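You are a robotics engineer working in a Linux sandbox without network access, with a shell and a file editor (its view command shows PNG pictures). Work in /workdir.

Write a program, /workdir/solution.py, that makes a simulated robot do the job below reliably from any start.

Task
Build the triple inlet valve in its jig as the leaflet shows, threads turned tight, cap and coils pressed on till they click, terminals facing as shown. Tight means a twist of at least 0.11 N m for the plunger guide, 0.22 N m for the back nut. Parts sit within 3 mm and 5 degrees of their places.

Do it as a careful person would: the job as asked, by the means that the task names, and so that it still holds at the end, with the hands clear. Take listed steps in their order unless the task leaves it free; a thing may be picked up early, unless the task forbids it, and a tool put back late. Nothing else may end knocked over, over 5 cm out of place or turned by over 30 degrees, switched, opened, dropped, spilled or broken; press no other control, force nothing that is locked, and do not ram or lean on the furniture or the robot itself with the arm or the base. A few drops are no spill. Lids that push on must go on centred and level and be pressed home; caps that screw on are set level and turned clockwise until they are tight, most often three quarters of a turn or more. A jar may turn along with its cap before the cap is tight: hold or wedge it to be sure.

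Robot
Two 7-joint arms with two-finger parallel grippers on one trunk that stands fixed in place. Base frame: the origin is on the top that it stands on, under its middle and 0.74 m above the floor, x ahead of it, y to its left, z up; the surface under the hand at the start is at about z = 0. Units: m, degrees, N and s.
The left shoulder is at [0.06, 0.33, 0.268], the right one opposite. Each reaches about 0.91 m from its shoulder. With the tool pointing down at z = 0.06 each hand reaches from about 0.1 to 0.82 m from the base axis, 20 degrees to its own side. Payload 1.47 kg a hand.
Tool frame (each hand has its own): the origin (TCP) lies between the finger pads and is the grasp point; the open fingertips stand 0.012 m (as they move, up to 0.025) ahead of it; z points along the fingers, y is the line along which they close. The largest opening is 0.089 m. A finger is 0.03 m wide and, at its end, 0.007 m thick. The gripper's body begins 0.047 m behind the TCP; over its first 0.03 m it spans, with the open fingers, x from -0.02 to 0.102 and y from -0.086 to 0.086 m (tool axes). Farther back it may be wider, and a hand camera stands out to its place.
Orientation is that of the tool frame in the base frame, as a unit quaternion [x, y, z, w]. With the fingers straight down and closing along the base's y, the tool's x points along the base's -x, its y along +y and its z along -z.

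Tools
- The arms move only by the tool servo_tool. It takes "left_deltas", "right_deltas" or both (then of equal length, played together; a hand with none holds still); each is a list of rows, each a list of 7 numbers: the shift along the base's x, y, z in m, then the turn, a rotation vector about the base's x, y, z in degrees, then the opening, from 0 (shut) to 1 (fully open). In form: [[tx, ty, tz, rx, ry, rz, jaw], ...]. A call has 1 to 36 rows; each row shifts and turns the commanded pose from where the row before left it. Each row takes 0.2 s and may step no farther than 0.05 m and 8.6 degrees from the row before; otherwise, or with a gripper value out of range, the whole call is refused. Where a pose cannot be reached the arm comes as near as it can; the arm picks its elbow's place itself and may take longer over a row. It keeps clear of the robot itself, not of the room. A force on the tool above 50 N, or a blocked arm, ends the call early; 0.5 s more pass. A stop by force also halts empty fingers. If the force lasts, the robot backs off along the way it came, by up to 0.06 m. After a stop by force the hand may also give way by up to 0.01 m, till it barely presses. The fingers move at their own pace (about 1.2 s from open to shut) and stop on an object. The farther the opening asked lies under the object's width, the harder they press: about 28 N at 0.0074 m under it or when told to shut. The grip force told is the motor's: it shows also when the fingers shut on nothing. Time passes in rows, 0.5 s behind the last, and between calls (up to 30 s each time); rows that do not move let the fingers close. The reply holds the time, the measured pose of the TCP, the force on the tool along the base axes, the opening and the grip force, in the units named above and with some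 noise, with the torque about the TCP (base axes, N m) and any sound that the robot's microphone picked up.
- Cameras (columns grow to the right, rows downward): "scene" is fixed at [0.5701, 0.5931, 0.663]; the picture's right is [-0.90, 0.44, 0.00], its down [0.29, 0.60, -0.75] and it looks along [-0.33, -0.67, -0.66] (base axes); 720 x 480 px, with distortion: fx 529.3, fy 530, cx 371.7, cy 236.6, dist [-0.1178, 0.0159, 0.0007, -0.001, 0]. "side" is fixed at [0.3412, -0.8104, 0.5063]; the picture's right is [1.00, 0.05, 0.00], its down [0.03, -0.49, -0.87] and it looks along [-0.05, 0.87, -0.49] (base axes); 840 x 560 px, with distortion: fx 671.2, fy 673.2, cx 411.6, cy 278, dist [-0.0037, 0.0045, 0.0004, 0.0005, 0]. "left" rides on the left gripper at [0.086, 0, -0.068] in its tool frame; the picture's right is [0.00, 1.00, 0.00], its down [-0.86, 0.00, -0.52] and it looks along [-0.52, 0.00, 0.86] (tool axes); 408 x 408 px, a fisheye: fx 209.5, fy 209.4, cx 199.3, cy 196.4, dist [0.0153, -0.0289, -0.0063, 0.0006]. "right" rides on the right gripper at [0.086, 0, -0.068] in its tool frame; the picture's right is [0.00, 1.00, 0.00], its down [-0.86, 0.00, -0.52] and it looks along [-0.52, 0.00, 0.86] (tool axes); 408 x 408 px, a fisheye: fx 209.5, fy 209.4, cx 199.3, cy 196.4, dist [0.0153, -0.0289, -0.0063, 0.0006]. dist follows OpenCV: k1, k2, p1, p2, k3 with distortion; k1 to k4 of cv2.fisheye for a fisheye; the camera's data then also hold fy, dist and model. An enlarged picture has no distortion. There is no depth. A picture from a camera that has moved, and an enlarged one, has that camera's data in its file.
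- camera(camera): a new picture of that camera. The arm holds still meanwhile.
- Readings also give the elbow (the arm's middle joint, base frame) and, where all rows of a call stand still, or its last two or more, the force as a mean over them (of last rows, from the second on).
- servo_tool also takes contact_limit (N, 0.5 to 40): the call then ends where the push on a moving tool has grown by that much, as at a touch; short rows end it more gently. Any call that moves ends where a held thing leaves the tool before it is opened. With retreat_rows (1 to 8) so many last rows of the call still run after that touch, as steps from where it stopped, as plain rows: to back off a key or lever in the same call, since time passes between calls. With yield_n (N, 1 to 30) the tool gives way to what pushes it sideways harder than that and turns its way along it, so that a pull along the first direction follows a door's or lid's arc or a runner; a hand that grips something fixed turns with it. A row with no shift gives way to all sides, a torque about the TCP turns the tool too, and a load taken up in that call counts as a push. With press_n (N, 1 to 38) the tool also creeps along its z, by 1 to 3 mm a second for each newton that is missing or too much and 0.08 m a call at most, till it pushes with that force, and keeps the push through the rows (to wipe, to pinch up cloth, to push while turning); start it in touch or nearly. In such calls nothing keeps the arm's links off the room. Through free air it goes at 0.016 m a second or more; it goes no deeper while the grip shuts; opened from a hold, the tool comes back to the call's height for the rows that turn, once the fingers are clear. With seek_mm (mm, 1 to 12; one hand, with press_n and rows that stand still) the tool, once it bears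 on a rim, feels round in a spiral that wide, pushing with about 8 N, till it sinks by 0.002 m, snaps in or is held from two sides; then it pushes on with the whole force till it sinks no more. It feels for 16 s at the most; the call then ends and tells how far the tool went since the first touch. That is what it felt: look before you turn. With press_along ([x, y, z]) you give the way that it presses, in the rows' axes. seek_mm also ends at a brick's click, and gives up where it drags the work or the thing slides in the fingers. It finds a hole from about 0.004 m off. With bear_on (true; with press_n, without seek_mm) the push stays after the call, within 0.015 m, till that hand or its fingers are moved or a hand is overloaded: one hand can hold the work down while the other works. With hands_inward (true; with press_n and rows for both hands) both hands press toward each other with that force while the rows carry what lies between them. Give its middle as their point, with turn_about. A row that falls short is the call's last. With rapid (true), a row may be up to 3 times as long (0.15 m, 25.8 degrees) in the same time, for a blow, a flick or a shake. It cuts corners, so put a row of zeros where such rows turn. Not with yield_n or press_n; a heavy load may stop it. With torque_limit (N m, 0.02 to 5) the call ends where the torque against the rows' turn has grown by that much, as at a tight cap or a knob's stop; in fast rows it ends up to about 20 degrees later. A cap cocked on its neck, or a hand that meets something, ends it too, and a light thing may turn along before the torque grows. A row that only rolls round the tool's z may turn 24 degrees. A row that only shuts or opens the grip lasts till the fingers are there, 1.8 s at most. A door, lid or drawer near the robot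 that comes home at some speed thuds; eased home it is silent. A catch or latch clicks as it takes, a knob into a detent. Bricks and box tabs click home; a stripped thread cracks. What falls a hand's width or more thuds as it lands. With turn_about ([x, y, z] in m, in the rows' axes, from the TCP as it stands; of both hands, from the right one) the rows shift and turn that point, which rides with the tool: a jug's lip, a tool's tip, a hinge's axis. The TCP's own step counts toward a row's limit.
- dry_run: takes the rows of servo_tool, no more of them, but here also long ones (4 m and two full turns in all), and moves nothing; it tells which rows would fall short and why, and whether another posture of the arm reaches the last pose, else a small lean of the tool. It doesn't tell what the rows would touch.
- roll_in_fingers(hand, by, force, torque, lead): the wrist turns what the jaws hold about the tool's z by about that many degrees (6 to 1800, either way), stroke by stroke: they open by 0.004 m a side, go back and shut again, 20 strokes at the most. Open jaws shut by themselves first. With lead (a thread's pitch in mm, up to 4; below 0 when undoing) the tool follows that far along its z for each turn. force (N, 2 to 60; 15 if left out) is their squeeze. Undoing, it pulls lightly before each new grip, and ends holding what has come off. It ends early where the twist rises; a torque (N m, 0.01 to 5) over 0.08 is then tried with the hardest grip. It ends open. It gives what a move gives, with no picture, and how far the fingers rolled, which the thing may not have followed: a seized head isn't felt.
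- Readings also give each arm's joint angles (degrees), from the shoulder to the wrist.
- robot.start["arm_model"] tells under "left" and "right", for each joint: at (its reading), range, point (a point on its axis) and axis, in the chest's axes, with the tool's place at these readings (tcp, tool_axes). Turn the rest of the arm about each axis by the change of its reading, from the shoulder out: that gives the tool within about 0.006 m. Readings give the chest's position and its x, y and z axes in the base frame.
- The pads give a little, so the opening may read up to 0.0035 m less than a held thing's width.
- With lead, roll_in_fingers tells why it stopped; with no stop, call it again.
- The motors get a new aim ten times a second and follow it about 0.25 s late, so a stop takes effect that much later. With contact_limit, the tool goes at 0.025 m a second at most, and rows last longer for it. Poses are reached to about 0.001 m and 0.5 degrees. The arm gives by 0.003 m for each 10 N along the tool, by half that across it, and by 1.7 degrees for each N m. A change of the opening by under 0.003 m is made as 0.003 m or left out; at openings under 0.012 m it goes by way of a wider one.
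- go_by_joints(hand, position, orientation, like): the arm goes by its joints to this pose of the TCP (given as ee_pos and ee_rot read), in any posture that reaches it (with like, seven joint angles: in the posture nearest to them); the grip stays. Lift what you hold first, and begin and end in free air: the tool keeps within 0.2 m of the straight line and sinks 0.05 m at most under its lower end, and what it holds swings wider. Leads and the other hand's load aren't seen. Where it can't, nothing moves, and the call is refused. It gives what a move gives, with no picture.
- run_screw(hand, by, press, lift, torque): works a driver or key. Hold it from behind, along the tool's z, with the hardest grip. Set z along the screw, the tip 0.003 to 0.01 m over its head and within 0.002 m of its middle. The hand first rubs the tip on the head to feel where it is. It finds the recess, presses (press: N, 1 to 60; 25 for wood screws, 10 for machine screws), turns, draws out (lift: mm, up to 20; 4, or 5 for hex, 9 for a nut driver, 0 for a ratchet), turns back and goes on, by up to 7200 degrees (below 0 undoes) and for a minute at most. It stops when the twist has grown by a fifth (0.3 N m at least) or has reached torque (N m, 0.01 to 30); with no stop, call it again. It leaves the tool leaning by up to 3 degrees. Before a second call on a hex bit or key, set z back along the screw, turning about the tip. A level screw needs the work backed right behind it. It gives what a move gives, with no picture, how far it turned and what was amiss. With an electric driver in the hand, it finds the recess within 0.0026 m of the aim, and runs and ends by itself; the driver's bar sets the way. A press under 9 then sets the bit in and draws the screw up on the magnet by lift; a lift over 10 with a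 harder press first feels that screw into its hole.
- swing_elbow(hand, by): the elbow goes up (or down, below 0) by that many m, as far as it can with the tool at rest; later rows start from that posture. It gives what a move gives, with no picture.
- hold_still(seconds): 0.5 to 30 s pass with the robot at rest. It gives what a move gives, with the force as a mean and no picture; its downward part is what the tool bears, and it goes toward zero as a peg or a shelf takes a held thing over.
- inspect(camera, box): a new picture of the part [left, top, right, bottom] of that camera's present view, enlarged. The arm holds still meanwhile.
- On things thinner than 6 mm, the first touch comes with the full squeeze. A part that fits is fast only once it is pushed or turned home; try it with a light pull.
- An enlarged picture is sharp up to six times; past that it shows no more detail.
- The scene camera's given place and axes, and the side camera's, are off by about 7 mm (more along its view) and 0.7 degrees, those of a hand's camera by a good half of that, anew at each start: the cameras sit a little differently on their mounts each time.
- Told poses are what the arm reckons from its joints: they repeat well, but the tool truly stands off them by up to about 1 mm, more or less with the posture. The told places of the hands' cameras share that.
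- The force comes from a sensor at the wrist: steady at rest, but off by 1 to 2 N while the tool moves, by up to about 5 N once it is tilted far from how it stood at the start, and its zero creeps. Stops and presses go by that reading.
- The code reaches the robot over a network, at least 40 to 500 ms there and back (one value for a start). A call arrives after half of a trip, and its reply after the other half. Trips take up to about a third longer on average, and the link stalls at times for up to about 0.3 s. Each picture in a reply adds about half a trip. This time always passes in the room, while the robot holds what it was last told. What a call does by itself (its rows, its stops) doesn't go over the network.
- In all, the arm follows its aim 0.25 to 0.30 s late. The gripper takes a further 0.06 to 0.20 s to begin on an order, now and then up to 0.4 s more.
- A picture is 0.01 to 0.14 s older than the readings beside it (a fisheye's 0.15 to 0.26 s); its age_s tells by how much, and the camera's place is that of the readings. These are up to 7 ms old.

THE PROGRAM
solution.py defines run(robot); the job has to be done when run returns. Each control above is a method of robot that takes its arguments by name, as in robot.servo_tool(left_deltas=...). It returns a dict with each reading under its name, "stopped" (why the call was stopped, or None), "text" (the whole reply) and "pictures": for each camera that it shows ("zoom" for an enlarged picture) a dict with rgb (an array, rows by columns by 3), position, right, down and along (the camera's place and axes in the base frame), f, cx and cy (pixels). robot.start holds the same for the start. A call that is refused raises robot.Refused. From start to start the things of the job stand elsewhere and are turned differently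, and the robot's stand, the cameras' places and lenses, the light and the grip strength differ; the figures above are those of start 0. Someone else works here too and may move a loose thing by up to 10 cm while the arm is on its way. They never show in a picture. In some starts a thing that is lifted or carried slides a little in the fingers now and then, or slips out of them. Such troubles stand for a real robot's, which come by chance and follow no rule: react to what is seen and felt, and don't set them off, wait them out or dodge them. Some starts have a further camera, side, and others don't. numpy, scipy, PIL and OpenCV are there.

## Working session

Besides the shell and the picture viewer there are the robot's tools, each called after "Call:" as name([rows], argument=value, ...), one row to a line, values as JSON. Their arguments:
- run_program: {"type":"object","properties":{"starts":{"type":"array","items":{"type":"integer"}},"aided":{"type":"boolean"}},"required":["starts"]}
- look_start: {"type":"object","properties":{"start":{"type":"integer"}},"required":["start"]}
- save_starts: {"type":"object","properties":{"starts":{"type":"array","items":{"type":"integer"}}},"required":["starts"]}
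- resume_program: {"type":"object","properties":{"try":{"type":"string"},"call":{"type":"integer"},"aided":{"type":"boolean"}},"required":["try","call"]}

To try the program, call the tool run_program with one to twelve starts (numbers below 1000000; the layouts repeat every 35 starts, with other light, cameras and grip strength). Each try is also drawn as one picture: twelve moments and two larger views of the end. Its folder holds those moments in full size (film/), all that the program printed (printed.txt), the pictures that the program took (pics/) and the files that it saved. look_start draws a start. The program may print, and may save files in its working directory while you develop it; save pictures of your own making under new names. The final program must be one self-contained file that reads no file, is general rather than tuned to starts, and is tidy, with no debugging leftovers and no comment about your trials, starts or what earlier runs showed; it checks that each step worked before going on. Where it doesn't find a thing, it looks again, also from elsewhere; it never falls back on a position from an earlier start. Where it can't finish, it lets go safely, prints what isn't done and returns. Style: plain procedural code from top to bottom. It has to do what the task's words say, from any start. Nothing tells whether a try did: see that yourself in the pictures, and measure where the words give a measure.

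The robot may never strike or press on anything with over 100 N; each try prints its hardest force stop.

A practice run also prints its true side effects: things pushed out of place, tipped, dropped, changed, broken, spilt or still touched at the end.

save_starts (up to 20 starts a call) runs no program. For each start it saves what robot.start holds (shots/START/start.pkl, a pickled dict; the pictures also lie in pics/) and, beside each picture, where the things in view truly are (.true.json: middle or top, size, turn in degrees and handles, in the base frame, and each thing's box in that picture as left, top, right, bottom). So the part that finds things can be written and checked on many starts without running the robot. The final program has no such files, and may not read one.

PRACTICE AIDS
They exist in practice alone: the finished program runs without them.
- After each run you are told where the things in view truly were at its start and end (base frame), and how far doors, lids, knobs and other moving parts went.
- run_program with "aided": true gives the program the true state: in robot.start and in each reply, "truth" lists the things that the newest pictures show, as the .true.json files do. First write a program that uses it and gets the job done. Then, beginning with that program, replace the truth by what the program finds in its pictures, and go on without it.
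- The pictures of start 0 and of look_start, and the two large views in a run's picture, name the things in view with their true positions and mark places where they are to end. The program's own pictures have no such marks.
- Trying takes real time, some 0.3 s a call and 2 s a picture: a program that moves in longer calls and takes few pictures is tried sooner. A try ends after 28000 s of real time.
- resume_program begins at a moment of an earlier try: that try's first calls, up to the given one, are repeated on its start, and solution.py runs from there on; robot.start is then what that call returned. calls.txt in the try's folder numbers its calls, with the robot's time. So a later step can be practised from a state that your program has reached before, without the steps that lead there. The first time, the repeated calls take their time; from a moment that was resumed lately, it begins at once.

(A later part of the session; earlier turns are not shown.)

```bash
cd /workdir; cat src/j_mount* src/z_run*
```

```text
# ---------------------------------------------------------------- mounting

ANY_YAW = range(0, 360, 15)
# Heights of a part's foot in the body's frame (the body's own in the jig's). seat: when home; entry: where it first
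# meets the valve; engaged: under which it has found its way in; lowest: how far the fingers take it.
# twist: what it is tightened to, in N m; soft: it bears only a light push.
PLACES = {
    'body': dict(seat=8, entry=30, engaged=10, lowest=6, yaws=[0]),
    'bracket': dict(seat=37.1, entry=54.7, engaged=39, lowest=35, yaws=[0, 180]),
    'nut': dict(seat=46.2, entry=61.7, engaged=55, lowest=48, yaws=ANY_YAW, twist=0.3),
    'limiter': dict(seat=36.2, entry=61.7, engaged=59.5, lowest=57.8, yaws=ANY_YAW),
    'filter': dict(seat=47.2, entry=61.7, engaged=58, lowest=55.3, yaws=ANY_YAW),
    'cap': dict(seat=56.8, entry=61.7, engaged=58, lowest=54, yaws=ANY_YAW, clicks=True),
    'diaphragm': dict(seat=36.2, entry=41.8, engaged=38.5, lowest=35.8, yaws=ANY_YAW, soft=True),
    'plunger': dict(seat=42.7, entry=49.2, engaged=45.5, lowest=42, yaws=ANY_YAW, soft=True),
    'guide': dict(seat=34, entry=72.6, engaged=41, lowest=34, yaws=ANY_YAW, twist=0.16),
    'coil': dict(seat=52, entry=81, engaged=60, lowest=50, yaws=[0], clicks=True),
}
STROKE, PITCH = 120, 2.0
STEPS = [('body', (0, 0))] + [(kind, (INLET, 0)) for kind in ('bracket', 'nut', 'limiter', 'filter', 'cap')] + [
    (kind, (0, y)) for kind in ('diaphragm', 'plunger', 'guide', 'coil') for y in CUPS]


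def base_of(kind):
    return all_of('jig' if kind == 'body' else 'body', loose=False)[0]


def sight_base(hand, base, spot):
    """Fits the jig or the body afresh, as this hand sees it now."""
    pic, held = close_up(hand, apply(base['pose'], (*spot, 36)), 95 if base['kind'] == 'jig' else 55), ARM[hand]['held']
    hidden = blockers_in(pic, base) + ([(MODELS[held['kind']], pic['tool'] @ held['in_hand'])] if held else [])
    T, share, _ = fit(MODELS[base['kind']], base['pose'], [pic], (1.5, 1.5, 0, 0, 0, 0.3), [hidden], start=1.0)
    if share < 0.25:
        raise Setback('the %s cannot be made out' % base['kind'])
    for thing in THINGS:
        if thing is not base and thing['kind'] in PLACES and not thing['loose']:
            thing['pose'] = T @ inverse(base['pose']) @ thing['pose']
    base['pose'] = T


def tips_at(seat, height, width, rotation):
    """The tool pose that has its fingertips this high over a seat."""
    return pose(seat[:3, 3] + UP * (height + tip_ahead(width)), rotation)


def lower_onto(hand, base, spot, facing):
    """Carries the held part over its place and lowers it till it is engaged."""
    arm, held = ARM[hand], ARM[hand]['held']
    place = PLACES[held['kind']]

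    def tool_at(height):
        return base['pose'] @ pose((*spot, height), facing) @ inverse(held['in_hand'])

    def foot():
        return (inverse(base['pose']) @ arm['pose'] @ held['in_hand'])[2, 3]

    travel(hand, tool_at(place['entry'] + 35))
    if has_slid(hand):
        if tool_at(0)[2, 2] > -0.97:
            raise Setback('the %s has turned in the fingers' % held['kind'])
        move(hand, [tool_at(place['entry'] + 35)], rest=3)
    sight_base(hand, base, spot)
    LINK['clicked'] = False
    for height, step in ((place['entry'] + 12, 15), (place['entry'] + 3, 5)):
        if move(hand, [tool_at(height)], step=step)['stopped'] or not grips_it(hand):
            raise Setback('the %s did not get down to its place' % held['kind'])
    move(hand, [tool_at(place['lowest'])], step=3, contact_limit=3 if 'soft' in place else 4)
    if foot() > place['engaged'] and grips_it(hand):
        play(hand, still(hand, 3), press_n=4 if 'soft' in place else 9, seek_mm=3, press_along=[0, 0, -1])
    if foot() > place['engaged'] + 3 * ('clicks' in place) or not grips_it(hand):
        raise Setback('the %s did not go into its place' % held['kind'])
    if held['kind'] == 'nut' and foot() < place['lowest'] + 1.2:
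        held['in_hand'] = held['in_hand'] @ pose(2 * MODELS['nut']['middle'], turn(x=180))
        raise Setback('the nut slides past the thread, so it is upside down')


def press_till_click(hand):
    for force in (14, 24, 31, 37):
        if not LINK['clicked']:
            play(hand, still(hand, 8), press_n=force, press_along=[0, 0, -1])


def insert(thing, spot):
    """Puts a loose part into its place and lets go; one that slips out right over its place may have got there too."""
    kind = thing['kind']
    place, base = PLACES[kind], base_of(kind)
    goals = [base['pose'] @ pose((*spot, max(place['seat'], place['lowest'])), turn(z=yaw)) for yaw in place['yaws']]
    hand, goal = fetch(thing, goals, range(-STROKE // 2, STROKE // 2 + 1, 30) if 'twist' in place else (0,))
    arm, facing = ARM[hand], (inverse(base['pose']) @ goal)[:3, :3]
    try:
        lower_onto(hand, base, spot, facing)
    except Setback:
        if grips_it(hand) or norm((arm['pose'] @ arm['held']['in_hand'] - goal)[:2, 3]) > 10:
            raise
    guided = grips_it(hand)
    if guided and 'clicks' in place:
        press_till_click(hand)
    thing = let_go(hand, base['pose'] @ pose((*spot, place['seat']), facing))
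    fast = guided and LINK['clicked'] if 'clicks' in place else 'twist' not in place and kind != 'diaphragm'
    thing.update(loose=False, hand=hand, rotation=down(yaw_of(arm['pose'])), guided=guided, fastened=int(fast), done=False)
    return thing


def sight_seat(thing, base, spot):
    """Where a part really stands in its place; if it is not to be seen there from three sides, it counts as lost."""
    kind, hand, place, grip = thing['kind'], thing['hand'], PLACES[thing['kind']], GRIPS[thing['kind']][0]
    gripped = thing['pose'] @ pose((grip['line'][0, 0], 0, max(place['lowest'] - place['seat'], 0)))
    for twist in (0, 60, -60):
        way = way_to(hand, raised(hand, tips_at(gripped, grip['tip'] + HOVER, 0, turn(z=twist) @ thing['rotation'])))
        if way:
            follow(hand, way, 0)
            set_opening(hand, 70)
            sight_base(hand, base, spot)
            pic = close_up(hand, middle_of(thing), MODELS[kind]['radius'] + 15)
            score, T = max((locate(kind, pic, above(thing['pose'], rise), 0, thing, (0.4, 0.4, 3, 0, 0, 4))
                            for rise in (0, 3, 6, 10)), key=lambda s: s[0])
            if score > (0.42 if thing['guided'] else 0.63 if kind == 'guide' else 0.52):
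                return T
    forget(thing)
    MAP['lost'].append(middle_of(thing))
    raise Setback('the %s is not in its place' % kind)


def reach_round(thing, rise, rotation, extra):
    """Brings the open fingers down round a part that stands this high over its seat."""
    hand, grip = thing['hand'], GRIPS[thing['kind']][0]
    set_opening(hand, grip['width'] + extra)
    for height, step in ((35, 30), (0, 7)):
        if move(hand, [tips_at(thing['pose'], rise + grip['tip'] + height, grip['width'], rotation)], step=step, rest=0)['stopped']:
            raise Setback('the fingers cannot get round the %s' % thing['kind'])


def screw_down(thing, rise):
    """Turns a part clockwise in short strokes, until it takes the twist that it is to have."""
    hand, grip = thing['hand'], GRIPS[thing['kind']][0]
    wound_back = turn(z=STROKE / 2) @ thing['rotation']
    reach_round(thing, rise, wound_back, 10)
    for stroke in range(1, 15):
        reply = LINK['robot'].roll_in_fingers(hand=hand, by=STROKE, force=25, torque=PLACES[thing['kind']]['twist'], lead=PITCH)
        if 'torque asked' in note(reply)['text']:
            return True
        height = max(rise - stroke * PITCH * STROKE / 360, 0) + grip['tip']
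        if move(hand, [tips_at(thing['pose'], height, grip['width'], wound_back)], step=7, rest=0)['stopped']:
            raise Setback('the fingers cannot turn back round the %s' % thing['kind'])
    return False


def press_home(thing, rise):
    """Takes hold of a cap or a coil that has not clicked, and presses it on."""
    hand, grip = thing['hand'], GRIPS[thing['kind']][0]
    reach_round(thing, rise, thing['rotation'], 8)
    LINK['clicked'] = False
    set_opening(hand, grip['width'] - grip['give'])
    press_till_click(hand)
    set_opening(hand, grip['width'] + 6)
    return LINK['clicked']


def pat_down(thing, rise):
    """Pushes a diaphragm lightly into its seat with the shut fingertips."""
    hand, top = thing['hand'], rise + MODELS[thing['kind']]['rough'][:, 2].max()
    set_opening(hand, 0)
    move(hand, [tips_at(thing['pose'], top + 20, 0, thing['rotation'])])
    move(hand, [tips_at(thing['pose'], top + 7, 0, thing['rotation'])], step=7)
    move(hand, [tips_at(thing['pose'], top - 4, 0, thing['rotation'])], step=2, contact_limit=3)
    return True


def make_fast(thing, spot):
    """Screws or presses a part that stands in its place, as it needs, until a look shows it home.
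    A screwed part that looks a little high is tightened a second time, and then counts as home."""
    kind, hand = thing['kind'], thing['hand']
    place, base = PLACES[kind], base_of(kind)
    fasten = screw_down if 'twist' in place else press_home if 'clicks' in place else pat_down if kind == 'diaphragm' else None
    park(other(hand))
    for _ in range(4):
        seen = sight_seat(thing, base, spot)
        rise = seen[2, 3] - thing['pose'][2, 3]
        leeway = 4.5 if kind == 'plunger' else 3.6 if thing['fastened'] > 1 or 'clicks' in place else 2.4
        thing['done'] = thing['fastened'] > 0 and rise < leeway
        if thing['done']:
            return
        if not fasten:
            break
        thing['fastened'] += fasten(thing, max(rise, 0))
        draw_up(hand)
    if 'twist' not in place and not ('clicks' in place and thing['fastened']):
        thing.update(pose=seen, loose=True)
    raise Setback('the %s does not go home' % kind)


# ---------------------------------------------------------------- the job

WHOLE_BENCH = (np.array([250.0, 0, 0]), 1000)
PATIENCE = 4500  # seconds after which a step that has gone wrong is not taken up again


def look_round():
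    """Finds the jig, sets the cameras right on it, and then finds all the rest."""
    if not all_of('jig'):
        for hand in HANDS:
            move(hand, [above(ARM[hand]['pose'], TRAVEL_HEIGHT - ARM[hand]['pose'][2, 3])], rest=0)
        MAP['pictures'] = survey(*WHOLE_BENCH)
        find_things(MAP['pictures'], ['jig', 'body'])
    if not all_of('jig'):
        raise Setback('the jig is not to be seen')
    map_clutter()
    for hand in HANDS[::-1]:
        if not ARM[hand]['calibrated']:
            calibrate(hand)
    pics = MAP.pop('pictures')
    for pic in pics:
        pic['eye'] = pic['tool'] @ ARM[pic['hand']]['mount']
    for body in all_of('body'):
        forget(body)
    look_into_holes([pic for pic in pics if len(pic['suits']) > 1])
    find_things(pics, list(LOOKS)[1:])
    map_clutter()
    for doubtful in [thing for thing in THINGS if thing['loose'] and thing['score'] < 0.615]:
        examine(doubtful)
    follow_leads(pics, *WHOLE_BENCH)
    if missing():
        look_again(*WHOLE_BENCH)


def least_tried(things, near):
    thing = min(things, key=lambda t: (t.get('tries', 0), norm(middle_of(t) - near)))
    thing['tries'] = thing.get('tries', 0) + 1
    return thing


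def clear_jig():
    """Takes the loose parts off the jig, where the body would meet or cover them."""
    for _ in range(12):
        things = [t for t in THINGS if t['loose'] and t['kind'] != 'body' and floor_at(middle_of(t))]
        if things:
            thing = least_tried(things, apply(all_of('jig')[0]['pose'], (INLET, 0, 0)))
            get_ready(thing)
            work_free(thing)


def next_part(kind):
    """A loose part of this kind, the least troublesome and nearest one; it looks again for what has gone astray."""
    while MAP['lost'] and missing():
        look_again(MAP['lost'][-1] * (1, 1, 0), 170)
        MAP['lost'].pop()
    MAP['lost'].clear()
    if not all_of(kind, loose=True) and kind in missing():
        look_again(*WHOLE_BENCH)
    if not all_of(kind, loose=True):
        raise Setback('no loose %s is to be found' % kind)
    return least_tried(all_of(kind, loose=True), base_of(kind)['pose'][:3, 3])


def take_step(kind, spot):
    if not all(arm['calibrated'] for arm in ARM.values()):
        look_round()
    begun = [thing for thing in all_of(kind, loose=False) if not thing['done']]
    if kind == 'body' and not begun and LINK['setbacks'] < 4:
        clear_jig()
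    make_fast(begun[0] if begun else insert(next_part(kind), spot), spot)


def run(robot):
    connect(robot)
    steps = list(STEPS)
    while steps and LINK['setbacks'] < (8 if LINK['time'] < PATIENCE else 1):
        try:
            if LINK['setbacks']:
                free_hands()
            take_step(*steps[0])
            steps, LINK['setbacks'] = steps[1:], 0
        except (Setback, robot.Refused) as trouble:
            LINK['setbacks'] += 1
            print('Setback with the %s: %s.' % (steps[0][0], trouble))
    for _ in range(3):
        try:
            free_hands()
            break
        except (Setback, robot.Refused) as trouble:
            print('Setback in clearing the hands: %s.' % trouble)
    print('Not done: %s.' % ', '.join(kind for kind, _ in steps) if steps else 'The valve is built.')
```

```bash
cd /workdir; cat src/d_search* src/i_handle*
```

```text
# ---------------------------------------------------------------- searching the bench

MAP_CORNER, MAP_SIZE, CELL = np.array([-300.0, -900.0]), (1200, 1800), 2
GROUND = np.stack(np.meshgrid(*[a + np.arange(0, n, CELL) for a, n in zip(MAP_CORNER, MAP_SIZE)], [0], indexing='ij'), -1)[:, :, 0]
SIDE, BACK, LEANING = (1, 0, 0), (0, 0, -1), (0.96, 0, -0.28)
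# count: how many the job has; patches: what gives it away, each a radius and the colours at some heights; spin: the yaw
# after which it looks the same (0 if round); rests and odd: its own directions that point up as it lies, or after a fall,
# each a turn of the hand away from one listed before it.
LOOKS = {
    'jig': dict(count=1, patches=[(60, {6: GREY})], spin=360, rests=[UP], odd=[]),
    'body': dict(count=1, patches=[(40, {33: LIGHT})], spin=360, rests=[UP],
                 odd=[(0.93, 0, 0.37), SIDE, (-1, 0, 0), (0.32, 0, -0.947)]
                 + [(x, side * y, z) for x, y, z in ((-0.56, 0.6, 0.57), (-0.61, 0.79, 0), (-0.52, 0.75, -0.41)) for side in (1, -1)]),
    'stand': dict(count=1, patches=[(30, {12: DARK})], spin=180, rests=[UP], odd=[]),
    'bracket': dict(count=1, patches=[(28, {9: BRASS})], spin=180, rests=[UP], odd=[(0, 0.94, 0.34), (0, -0.94, 0.34), BACK, SIDE]),
    'coil': dict(count=3, patches=[(16, {16: BLUE})], spin=360, rests=[UP], odd=[(-1, 0, 0), BACK, (0, 1, 0), (0, -1, 0)]),
    'cap': dict(count=1, patches=[(15, {15: RED})], spin=0, rests=[UP], odd=[SIDE, BACK]),
    'limiter': dict(count=1, patches=[(9, {10: GREEN})], spin=0, rests=[UP], odd=[SIDE]),
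    'nut': dict(count=1, patches=[(20, {7: DARK})], spin=0, rests=[UP], odd=[SIDE, BACK]),
    'guide': dict(count=3, patches=[(15, {15: GREY})], spin=0, rests=[UP, SIDE, LEANING], odd=[]),
    'filter': dict(count=1, patches=[(9, {12: LIGHT})], spin=180, rests=[UP], odd=[SIDE, (0, 1, 0), (0.7, 0.7, 0), (0.7, -0.7, 0)]),
    'diaphragm': dict(count=3, patches=[(10, {6: METAL})], spin=0, rests=[UP], odd=[SIDE, LEANING, BACK]),
    'plunger': dict(count=3, spin=0, rests=[UP, SIDE], odd=[],
                    patches=[(3, {8: METAL, 24: GREY}), (5, {5: GREY}), (3, {8: METAL, 24: METAL}), (5, {9: METAL})]),
}
LIKELY, SURE = 0.56, 0.66
THINGS = []  # all that is known to be on the bench: kind, pose, score and whether it is loose
RECENT = collections.deque(maxlen=10)  # the newest reduced pictures


def middle_of(thing):
    return apply(thing['pose'], MODELS[thing['kind']]['middle'])


def all_of(kind, loose=None):
    return [t for t in THINGS if t['kind'] == kind and loose in (None, t['loose'])]


def forget(thing):
    THINGS[:] = [t for t in THINGS if t is not thing]


def map_cells(points):
    cells = np.clip(points[..., :2] - MAP_CORNER, 0, np.array(MAP_SIZE) - 1).astype(int)
    return cells[..., 0], cells[..., 1]


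def heights_of(things):
    heights = np.zeros(MAP_SIZE, np.float32)
    for thing in things:
        skin = apply(thing['pose'], MODELS[thing['kind']]['skin'])
        np.maximum.at(heights, map_cells(skin), np.float32(skin[:, 2]))
    return heights


def disc(radius):
    return cv2.getStructuringElement(cv2.MORPH_ELLIPSE, (2 * radius + 1, 2 * radius + 1))


def floor_at(point):
    """The height of what a loose thing stands on there: the mat or the jig's plate."""
    for jig in all_of('jig'):
        plate, local = SHAPES['jig'][0], apply(inverse(jig['pose']), point)
        if (local[:2] > plate['low'][:2]).all() and (local[:2] < plate['high'][:2]).all():
            return plate['high'][2]
    return 0.0


def resting(kind, rotation, over):
    """The pose of a thing so turned, with its middle over a point and its lowest point on the floor there."""
    lowest = (MODELS[kind]['rough'] @ rotation[2]).min()
    return pose(np.r_[over[:2] - (rotation @ MODELS[kind]['middle'])[:2], floor_at(over) * (kind != 'jig') - lowest], rotation)


def rest_turns(kind, up):
    step = np.clip(np.round(300 / MODELS[kind]['radius']), 5, 15)
    tipped = Rotation.align_vectors([UP], [up])[0].as_matrix()
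    return [turn(z=yaw) @ tipped for yaw in np.arange(0, (LOOKS[kind]['spin'] or 1) if abs(up[2]) == 1 else 360, step)]


def small_for(kind, pic, point):
    """The picture at the scale that suits a search for this kind of thing."""
    level = round(2 * np.log2(min(1.0, mm_per_pixel(pic, point) * 26 / MODELS[kind]['radius'])))
    small = next((small for rgb, its_level, small in RECENT if rgb is pic['rgb'] and its_level == level), None)
    if small is None:
        small = reduced(pic, 2 ** (level / 2))
        RECENT.append((pic['rgb'], level, small))
    return dict(small, eye=pic['eye'])


def finger_blockers(pic):
    return [(MODELS['finger'], pic['tool'] @ pose((0, side * pic['width'] / 2, tip_ahead(pic['width'])), turn(z=90 - 90 * side)))
            for side in (1, -1)]


def blockers_in(pic, but=None):
    """What may hide a thing in this picture: the hand's own fingers and the other things."""
    return finger_blockers(pic) + [(MODELS[t['kind']], t['pose']) for t in THINGS if t['score'] > LIKELY + 0.04 and t is not but]


def locate(kind, pic, guess, reach, but=None, slack=(3, 3, 0, 0, 0, 8)):
    """Looks for a thing within reach of a guessed pose; gives a score from 0 to 1 and its pose."""
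    model, hidden = MODELS[kind], [blockers_in(pic, but)]
    small = [small_for(kind, pic, apply(guess, model['middle']))]
    if not LOOKS[kind]['spin'] and abs(guess[2, 2]) > 0.9:
        slack = (*slack[:5], 0)
    if reach:
        guess = slide(model, guess, small, reach, hidden)[1]
    T, share, _ = fit(model, guess, [pic], slack, hidden, start=max(1.0, model['radius'] / 15))
    return 0.75 * slide(model, T, small, 0, hidden)[0] + 0.25 * share, T


def tumble(model, T, smalls, hidden):
    """Lets a rough pose tip and rise at random till the pictures agree best, for a thing that leans on another."""
    steps, best = model['radius'] / 20 * np.array(list(itertools.product(range(-3, 4), repeat=3))), 0.0
    for spread in np.r_[0, np.geomspace(14, 2, 70)]:
        middle, spin = apply(T, model['middle']), turn(*DICE.normal(0, spread, 3))
        trial = pose(middle - spin @ middle, spin) @ T
        scores = np.mean([agreement(model, trial, small, blockers, steps) for small, blockers in zip(smalls, hidden)], 0)
        scores *= abs(apply(trial, model['rough'])[:, 2].min() + steps[:, 2] - 12) < 15
        if scores.max() > best:
            best, T = scores.max(), shifted(trial, steps[scores.argmax()])
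    return T


def search(kind, pics, near, reach, odd=False, leaning=False, but=None):
    """The best of all the ways in which a thing of this kind may lie near a point, in one and the same place
    in all the pictures. A mostly hidden finding counts for less."""
    model, found, play = MODELS[kind], [(0.0, pose(near))], max(1.0, MODELS[kind]['radius'] / 20)
    smalls, hidden = [small_for(kind, pic, near) for pic in pics], [blockers_in(pic, but) for pic in pics]

    def judged(T):
        finds = [locate(kind, pic, T, play, but, (play, play, 0, 0, 0, 8)) for pic in pics]
        T = pose(np.mean([T[:3, 3] for _, T in finds], 0), max(finds, key=lambda s: s[0])[1][:3, :3])
        seen = np.mean([unblocked(apply(T, model['rough'][::8]), pic['eye'][:3, 3], h).mean() for pic, h in zip(pics, hidden)])
        return np.mean([score for score, _ in finds]) * min(1, 0.55 + 0.75 * seen), T

    for ups, doubt in ((LOOKS[kind]['rests'], 0.0), (LOOKS[kind]['odd'] if odd else [], 0.02)):
        for up in ups:
            guesses, within = [resting(kind, R, near) for R in rest_turns(kind, up)], reach
            if len(guesses) > 1:
                tries = sorted((slide(model, T, smalls[:1], reach, [()]) for T in guesses), key=lambda s: -s[0])
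                guesses, within = [T for _, T in tries[:3]], 4 * play
            tries = sorted((slide(model, T, smalls, within, hidden) for T in guesses), key=lambda s: -s[0])
            for T in [T for rough, T in tries[:2] if rough > max(0.3, tries[0][0] - 0.04)]:
                score, T = judged(T)
                found.append((score - doubt, T))
    found.sort(key=lambda s: -s[0])
    for T in [T for score, T in found[:3] if leaning and max(0.42, found[0][0] - 0.06) < score]:
        T = tumble(model, T, smalls, hidden)
        found.append((judged(T)[0] - 0.03, T))
    return max(found, key=lambda s: s[0])


def from_above(pic, colour, level, explained=np.zeros((0, 3))):
    """A picture's map of one colour laid onto the ground's grid as if it lay at this level, and what it covers."""
    if 'colours' not in pic:
        pic['colours'] = np.uint8(255 * colour_maps(pic['rgb'])[:, ::2, ::2])
    pixels, covers = project(pic, explained), np.full_like(pic['colours'][colour], 255)
    covers[tuple(np.round(pixels[in_frame(pic, pixels)] / 2).astype(int).T[::-1])] = 0
    covers = cv2.erode(covers, disc(2))
    lens = np.array([[pic['f'], 0, pic['centre'][0]], [0, pic['f'], pic['centre'][1]], [0, 0, 2]])
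    grid = np.array([[0, CELL, MAP_CORNER[0]], [CELL, 0, MAP_CORNER[1]], [0, 0, level], [0, 0, 1]])
    laid = cv2.warpPerspective(np.dstack([pic['colours'][colour] & covers, covers]), lens @ inverse(pic['eye'])[:3] @ grid,
                               GROUND.shape[1::-1], flags=cv2.INTER_LINEAR | cv2.WARP_INVERSE_MAP)
    return np.moveaxis(laid, -1, 0) / np.float32(255)


def leads(kind, pics, on_jig):
    """Unexplained places where the pictures agree on a patch of this kind's colour and size, the likeliest first."""
    explained = np.vstack([apply(t['pose'], MODELS['jig']['points'] if on_jig and t['kind'] == 'jig'
                                 else MODELS[t['kind']]['skin'][::3]) for t in THINGS if t['score'] > LIKELY + 0.04])
    found = []
    for radius, colours in LOOKS[kind]['patches']:
        contrast = np.float32(MAP['bench'])
        for level, colour in colours.items():
            total, views = sum(from_above(pic, colour, level, explained) for pic in pics)
            near, wide = [cv2.GaussianBlur(total, (0, 0), spread / CELL) / (cv2.GaussianBlur(views, (0, 0), spread / CELL) + 0.5)
                          for spread in (0.6 * radius, 2 * radius + 8)]
            contrast = np.minimum(contrast, near - wide)
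        peaks = (contrast == ndimage.maximum_filter(contrast, radius + 6)) & (contrast > 0.02)
        found += enumerate(GROUND[peaks][np.argsort(-contrast[peaks])] + min(colours) * UP)
    places = np.array([at for _, at in sorted(found, key=lambda f: f[0])][:100])
    return [at for k, at in enumerate(places) if (norm((places[:k] - at)[:, :2], axis=1) > 5).all()]


def views_of(kind, at, pics):
    """The pictures that show a place best: whole, unhidden and from some 25 degrees off the vertical."""
    ring = at + MODELS[kind]['radius'] * 0.7 * np.array([(0, 0, 0), (1, 0, 0), (-1, 0, 0), (0, 1, 0), (0, -1, 0)])
    rated = [(in_frame(pic, project(pic, 1.7 * ring - 0.7 * at)).mean() + unblocked(ring + 3 * UP, pic['eye'][:3, 3], blockers_in(pic)).mean()
              - abs(unit(pic['eye'][:3, 3] - at)[2] - 0.9), pic) for pic in pics if in_frame(pic, project(pic, at), 8)]
    rated.sort(key=lambda r: -r[0])
    return [pic for rating, pic in rated[:5 if kind == 'plunger' else 3] if rating > max(1.3, rated[0][0] - 0.3)]


def sightings(kind, pics, odd):
    """The score and the pose of what lies at each lead that is not yet known to be a thing of this kind."""
    radius = MODELS[kind]['radius']
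    usable = [pic for pic in pics if ('large' if radius > 50 else 'small') in pic['suits']]
    for at in leads(kind, usable, odd or kind == 'plunger')[:7 + 7 * LOOKS[kind]['count']]:
        views = views_of(kind, at, usable)
        if views and all(norm((middle_of(t) - at)[:2]) > 0.8 * radius for t in all_of(kind)):
            score, T = search(kind, views, at, min(0.8 * radius, 30), odd, odd and radius > 30)
            middle = apply(T, MODELS[kind]['middle'])
            if 0.48 < score < SURE and not (odd and radius > 50):
                views = sorted(views_of(kind, middle, usable) or views, key=lambda pic, first=views[0]: pic is first)
                score, T = max((score, T), search(kind, views, middle, 0.4 * radius, odd), key=lambda s: s[0])
            yield dict(kind=kind, score=score, pose=T, loose=kind not in ('jig', 'stand'))


def add_finding(new):
    """Keeps the better one where two findings claim the same place."""
    rivals = [t for t in THINGS if (t['loose'] and new['loose'] or t['kind'] == new['kind'])
              and norm((middle_of(t) - middle_of(new))[:2]) < 0.8 * min(MODELS[k['kind']]['radius'] for k in (new, t))]
    if new['score'] > LIKELY and all(t['score'] < min(new['score'], SURE + 0.04) and t['loose'] == new['loose'] for t in rivals):
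        for rival in rivals:
            forget(rival)
        THINGS.append(new)


def find_things(pics, kinds):
    """Adds what the pictures show of these kinds, up to the number that the job has."""
    for kind in kinds:
        count = LOOKS[kind]['count']
        for new in sightings(kind, pics, False):
            add_finding(new)
            if sum(t['score'] > SURE for t in all_of(kind)) >= count:
                break
        for extra in sorted(all_of(kind), key=lambda t: -t['score'])[count:]:
            forget(extra)


# ---------------------------------------------------------------- picking up and putting down

def look_at(thing, hand):
    """Brings what is known of a loose thing and its neighbours up to date from a close picture;
    if it does not look as expected, it counts as fallen."""
    pic = close_up(hand, middle_of(thing), MODELS[thing['kind']]['radius'] + 22)
    score, T = locate(thing['kind'], pic, thing['pose'], 8, thing)
    thing['fallen'] = not thing.pop('examined', False) and score < 0.6
    thing.update(pose=T if score > LIKELY else thing['pose'], score=SURE + 0.05)
    for near in THINGS:
        if near['loose'] and near is not thing and in_frame(pic, project(pic, middle_of(near)), 40):
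            score, T = locate(near['kind'], pic, near['pose'], 4, near)
            near['pose'] = T if score > LIKELY + 0.04 else near['pose']


def doubted(thing):
    """Marks a thing as one that has to be examined before it is taken."""
    thing['fallen'] = True
    return thing


def fit_held(hand, slack, axes):
    """Where the picture shows the held thing, in the tool's frame, and the share of its edges that it shows."""
    held = ARM[hand]['held']
    model, expected = MODELS[held['kind']], ARM[hand]['pose'] @ held['in_hand']
    pic = close_up(hand, apply(expected, model['middle']), model['radius'] + 8)
    T, share, _ = fit(model, expected, [pic], slack, [finger_blockers(pic)], axes, start=1.0)
    return inverse(pic['tool']) @ T, share


def grips_it(hand):
    arm, grip = ARM[hand], ARM[hand]['held']['grip']
    return arm['grip'] > 0.8 and min(-5, 4 - grip['give']) < arm['width'] - grip['width'] < 2.8


def pick_up(thing, hand, held):
    """Looks once more, takes the thing and lifts it. Gives False, untouched, if the plan no longer suits it."""
    arm, grip, planned = ARM[hand], held['grip'], thing['pose']
    map_room()
    set_opening(hand, grip['width'] + 8)
    travel(hand, hover_over(planned @ inverse(held['in_hand']), arm['jaw']), rest=1)
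    set_opening(hand, next((width for width in np.linspace(max(grip['width'] + 25, 55), arm['jaw'], 4)
                            if has_room(arm['pose'], hand_points(arm['jaw'], width))), arm['jaw']))
    look_at(thing, hand)
    if thing['fallen']:
        return False
    grasp = thing['pose'] @ inverse(held['in_hand'])
    map_room(but=thing)
    opening = next((grip['width'] + extra for extra in (14, 10, 7)
                    if has_room(above(grasp, 0.5), hand_points(grip['width'], grip['width'] + extra))), None)
    if opening is None or norm(turn_of(thing['pose'] @ inverse(planned))) > 12:
        return False
    set_opening(hand, opening)
    way = [above(grasp, CLEAR) @ pose((0, 0, -20)), above(grasp, CLEAR), grasp]
    refused = objection(hand, way)
    if refused or move(hand, way, step=5, contact_limit=5)['stopped'] and arm['pose'][2, 3] > grasp[2, 3] + 1.5:
        arm['failed'].append(stance(hand, grasp))
        thing['fallen'] = not refused
        raise Setback('the hand did not get down to the %s' % thing['kind'])
    set_opening(hand, grip['width'] - grip['give'])
    forget(thing)
    arm['held'] = held
    held['in_hand'] = inverse(arm['pose']) @ thing['pose']
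    held['in_hand'][1, 3] -= apply(held['in_hand'], grip['line']).mean(0)[1]
    if not grips_it(hand):
        raise Setback('the fingers did not close on the %s' % thing['kind'])
    yaw_slack = 3 if LOOKS[thing['kind']]['spin'] or abs(planned[2, 2]) < 0.9 else 0
    held['in_hand'], held['share'] = fit_held(hand, (1.5, 1.5, 0, 0, 0, yaw_slack), np.eye(3))
    if draw_up(hand)['stopped'] or not grips_it(hand):
        raise Setback('the %s did not come up' % thing['kind'])
    map_room()
    return True


def has_slid(hand):
    """Compares the held thing's place in the fingers with where it was, and notes the new one if it has moved."""
    held, axes = ARM[hand]['held'], ARM[hand]['pose'][:3, :3]
    if not grips_it(hand):
        raise Setback('the %s slipped out of the fingers' % held['kind'])
    now, share = fit_held(hand, (2, 0.3, 0.3, 0, 3, 0), axes)
    corners = MODELS[held['kind']]['rough']
    slid = norm(apply(now, corners) - apply(held['in_hand'], corners), axis=1).mean() > 0.9 or share < 0.7 * held['share']
    if slid:
        held['in_hand'] = fit_held(hand, (4, 0.3, 4, 0, 10, 0), axes)[0]
    return slid


def let_go(hand, at):
    """Opens the fingers, notes the thing in this pose and draws the hand up."""
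    arm = ARM[hand]
    held, arm['held'] = arm['held'], None
    thing = dict(kind=held['kind'], pose=at, score=1.0, loose=True)
    THINGS.append(thing)
    set_opening(hand, held['grip']['width'] + 6)
    draw_up(hand)
    map_room()
    return thing


def put_down(hand, goals):
    """Sets the held thing on the mat in the handiest of these poses; gives None if the arm can serve none."""
    held = ARM[hand]['held']
    goal = goal_for(hand, held, goals, (0,), [])
    if goal is None:
        return None
    travel(hand, hover_over(goal @ inverse(held['in_hand']), held['grip']['width']))
    has_slid(hand)
    end = goal @ inverse(held['in_hand'])
    move(hand, [above(end, 15)])
    move(hand, [above(end, -2.5)], step=4, contact_limit=3)
    touched_early = ARM[hand]['pose'][2, 3] > end[2, 3] + 5
    thing = let_go(hand, resting(held['kind'], goal[:3, :3], apply(goal, MODELS[held['kind']]['middle'])))
    return doubted(thing) if touched_early or goal[2, 2] < 0.9 else thing


def rest_goals(kind, up, near):
    """Poses on free mat with this side up. What lies on its side is laid across the nearer arm's reach."""
    tipped, goals = rest_turns(kind, up)[0], []
    for spot in free_spots(near):
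        outward = unit(min((spot[:2] - s for s in SHOULDER.values()), key=norm))
        turns = [turn(z=yaw) @ tipped for yaw in np.arange(0, 360, 20) + DICE.uniform(0, 20)]
        goals += [resting(kind, R, spot) for R in turns if abs(up[2]) > 0.9 or abs(R[:2, 2] @ outward) < 0.5]
    return goals


def set_aside(hand):
    """Puts the held thing down on free mat, on the side that is nearest to how it hangs, or else where it lay."""
    held = ARM[hand]['held']
    now, looks = ARM[hand]['pose'] @ held['in_hand'], LOOKS[held['kind']]
    for up in sorted(np.array(looks['rests'] + looks['odd'], float), key=lambda r: -r @ now[2, :3]):
        thing = put_down(hand, rest_goals(held['kind'], up, now[:3, 3])) or put_down(hand, [held['home']])
        if thing:
            return thing
    raise Setback('there is no place to put the %s down' % held['kind'])


def top_end_is_free(kind, T):
    """Whether a hand can lean over the top end of a thing that lies so, or rolls a little, as it must to stand it up."""
    heading, at = np.degrees(np.arctan2(T[1, 2], T[0, 2])), apply(T, MODELS[kind]['middle']) * (1, 1, 0) + 30 * UP
    leaned = [pose(at + ahead * turn(z=heading + roll)[:, 0], down(heading + roll, -37)) for roll, ahead in ((-8, 15), (0, 0), (8, 15))]
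    return all(has_room(E, hand_points(20)) and any(comfortable(hand, E) and strain(hand, E) < 2.5 for hand in HANDS) for E in leaned)


def shift(thing):
    """Turns the thing a step towards upright, or else takes it into the open; gives it as it then lies, or None.
    A squat thing may be let go with a small gap under it, where the fingertips reach lower than its foot."""
    kind = thing['kind']
    map_room(but=thing)
    options = grasps(thing, GRIPS[kind], (0, 15, -15, 30, -30, 38, -37, 45, 52, 60), range(-16, 17, 2))
    rests = np.array(LOOKS[kind]['rests'] + LOOKS[kind]['odd'])
    now, gaps = np.argmax(rests @ thing['pose'][2, :3]), (0,) if kind in ('body', 'plunger', 'guide') else (0, 4, 8)
    for k, gap in itertools.product(range(now + 1), gaps):
        if k == min(now, 1):
            MAP['taken'].append(middle_of(thing))
        anywhere = [above(goal, gap) for goal in rest_goals(kind, rests[k], middle_of(thing))]
        promising = [goal for goal in anywhere if abs(rests[k, 2]) < 0.9 and top_end_is_free(kind, goal)]
        for goals in filter(None, (promising, anywhere)):
            hand, held = plan(thing, options, goals)
            if hand:
                return (put_down(hand, goals) or set_aside(hand)) if pick_up(thing, hand, held) else thing
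    return None


def drags(thing):
    """Tool poses with the shut fingertips on the thing, each with a pull that takes it towards open ground."""
    middle, own, shape = middle_of(thing), heights_of([thing]), hand_points(0)
    room = ndimage.distance_transform_edt(MAP['exact'] < floor_at(middle) + 3)
    pulls = [35 * turn(z=angle)[:, 0] for angle in np.arange(0, 360, 15) + DICE.uniform(0, 15)]
    for pull in sorted(pulls, key=lambda pull: -room[map_cells(middle + pull)] - 0.2 * room[map_cells(middle + pull / 2)])[:12]:
        gaps = [gap_under(shifted(thing['pose'], share * pull), MODELS[thing['kind']]['rough'], 'exact') for share in (0, 0.3, 0.6, 1)]
        if min(gaps) > min(gaps[0], 0) - 7:
            for lean, offset, heading in itertools.product((0, 25, -25), (0, 6, -6, 12, -12), DICE.permutation(24) * 15):
                T = pose(middle, down(heading, lean)) @ pose((offset, 0, -tip_ahead(0)))
                tips = apply(T, shape[0])
                T = above(T, (own[map_cells(tips)] - tips[:, 2]).max())
                if all(has_room(shifted(T, share * pull - UP), shape) for share in (0, 0.5, 1)):
                    yield T, pull


def nudge(thing):
    """Drags a thing out of a place where no grip has room; gives it, or None if the fingertips cannot get there either."""
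    map_room(but=thing)
    refused = dict(left=[], right=[])
    for T, pull in drags(thing):
        for hand in sorted(HANDS, key=lambda hand: strain(hand, T)):
            if comfortable(hand, T) and comfortable(hand, shifted(T, pull)) and can_reach(hand, T, 1, refused[hand]):
                map_room()
                set_opening(hand, 0)
                travel(hand, hover_over(T, 0), rest=1)
                thing.update(fallen=True, pose=shifted(thing['pose'], pull / 2))
                move(hand, [above(T, CLEAR)], step=10)
                move(hand, [above(T, -3)], step=2, contact_limit=3)
                move(hand, [shifted(ARM[hand]['aim'], pull)], step=4, contact_limit=10)
                draw_up(hand)
                return thing
    return None


def make_way(thing):
    """Moves a neighbour that may keep the hands from the thing."""
    def gap(t):
        return norm(middle_of(t) - middle_of(thing)) - MODELS[t['kind']]['radius']

    if not any(map(shift, sorted((t for t in THINGS if t['loose'] and t is not thing and gap(t) < 90), key=gap)[:3])):
        raise Setback('no hand can get at the %s' % thing['kind'])
    return thing


def work_free(thing):
    """Brings a thing a step nearer to standing upright in the open, if need be after a closer look; gives it as it then lies."""
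    return shift(thing) or (nudge(thing) or make_way(thing) if thing.get('examined') else doubted(thing))


def get_ready(thing):
    for hand in HANDS:
        right_wrist(hand)
    if thing.get('fallen') and not examine(thing):
        MAP['lost'].append(middle_of(thing))
        raise Setback('the %s is not where it was seen' % thing['kind'])


def fetch(thing, goals, sweep):
    """Ends holding the thing in its mounting grip; gives the hand and the goal that it can serve."""
    for _ in range(12):
        get_ready(thing)
        map_room(but=thing)
        options = grasps(thing, GRIPS[thing['kind']][:1], [0], [0, 5, -5]) if thing['pose'][2, 2] > 0.998 else []
        hand, held = plan(thing, options, goals, sweep)
        if not hand:
            thing = work_free(thing)
        elif pick_up(thing, hand, held):
            goal = goal_for(hand, held, goals, sweep, [])
            if goal is not None and held['share'] > 0.3:
                return hand, goal
            thing = set_aside(hand)
    raise Setback('the %s could not be brought into a good grip' % thing['kind'])


def free_hands():
    """Draws the hands up, notes where a thing got lost, puts down what is still held and parks the hands."""
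    for hand, arm in ARM.items():
        play(hand, still(hand, 2))
        if arm['held'] and not grips_it(hand):
            MAP['lost'].append(arm['pose'][:3, 3])
            set_opening(hand, max(arm['width'], arm['held']['grip']['width']) + 6)
            arm['held'] = None
        map_room()
        if gap_under(arm['pose'], bulk(hand), 'tight') < 25:
            draw_up(hand)
        right_wrist(hand)
        if arm['held']:
            set_aside(hand)
    for hand in HANDS:
        park(hand)
```

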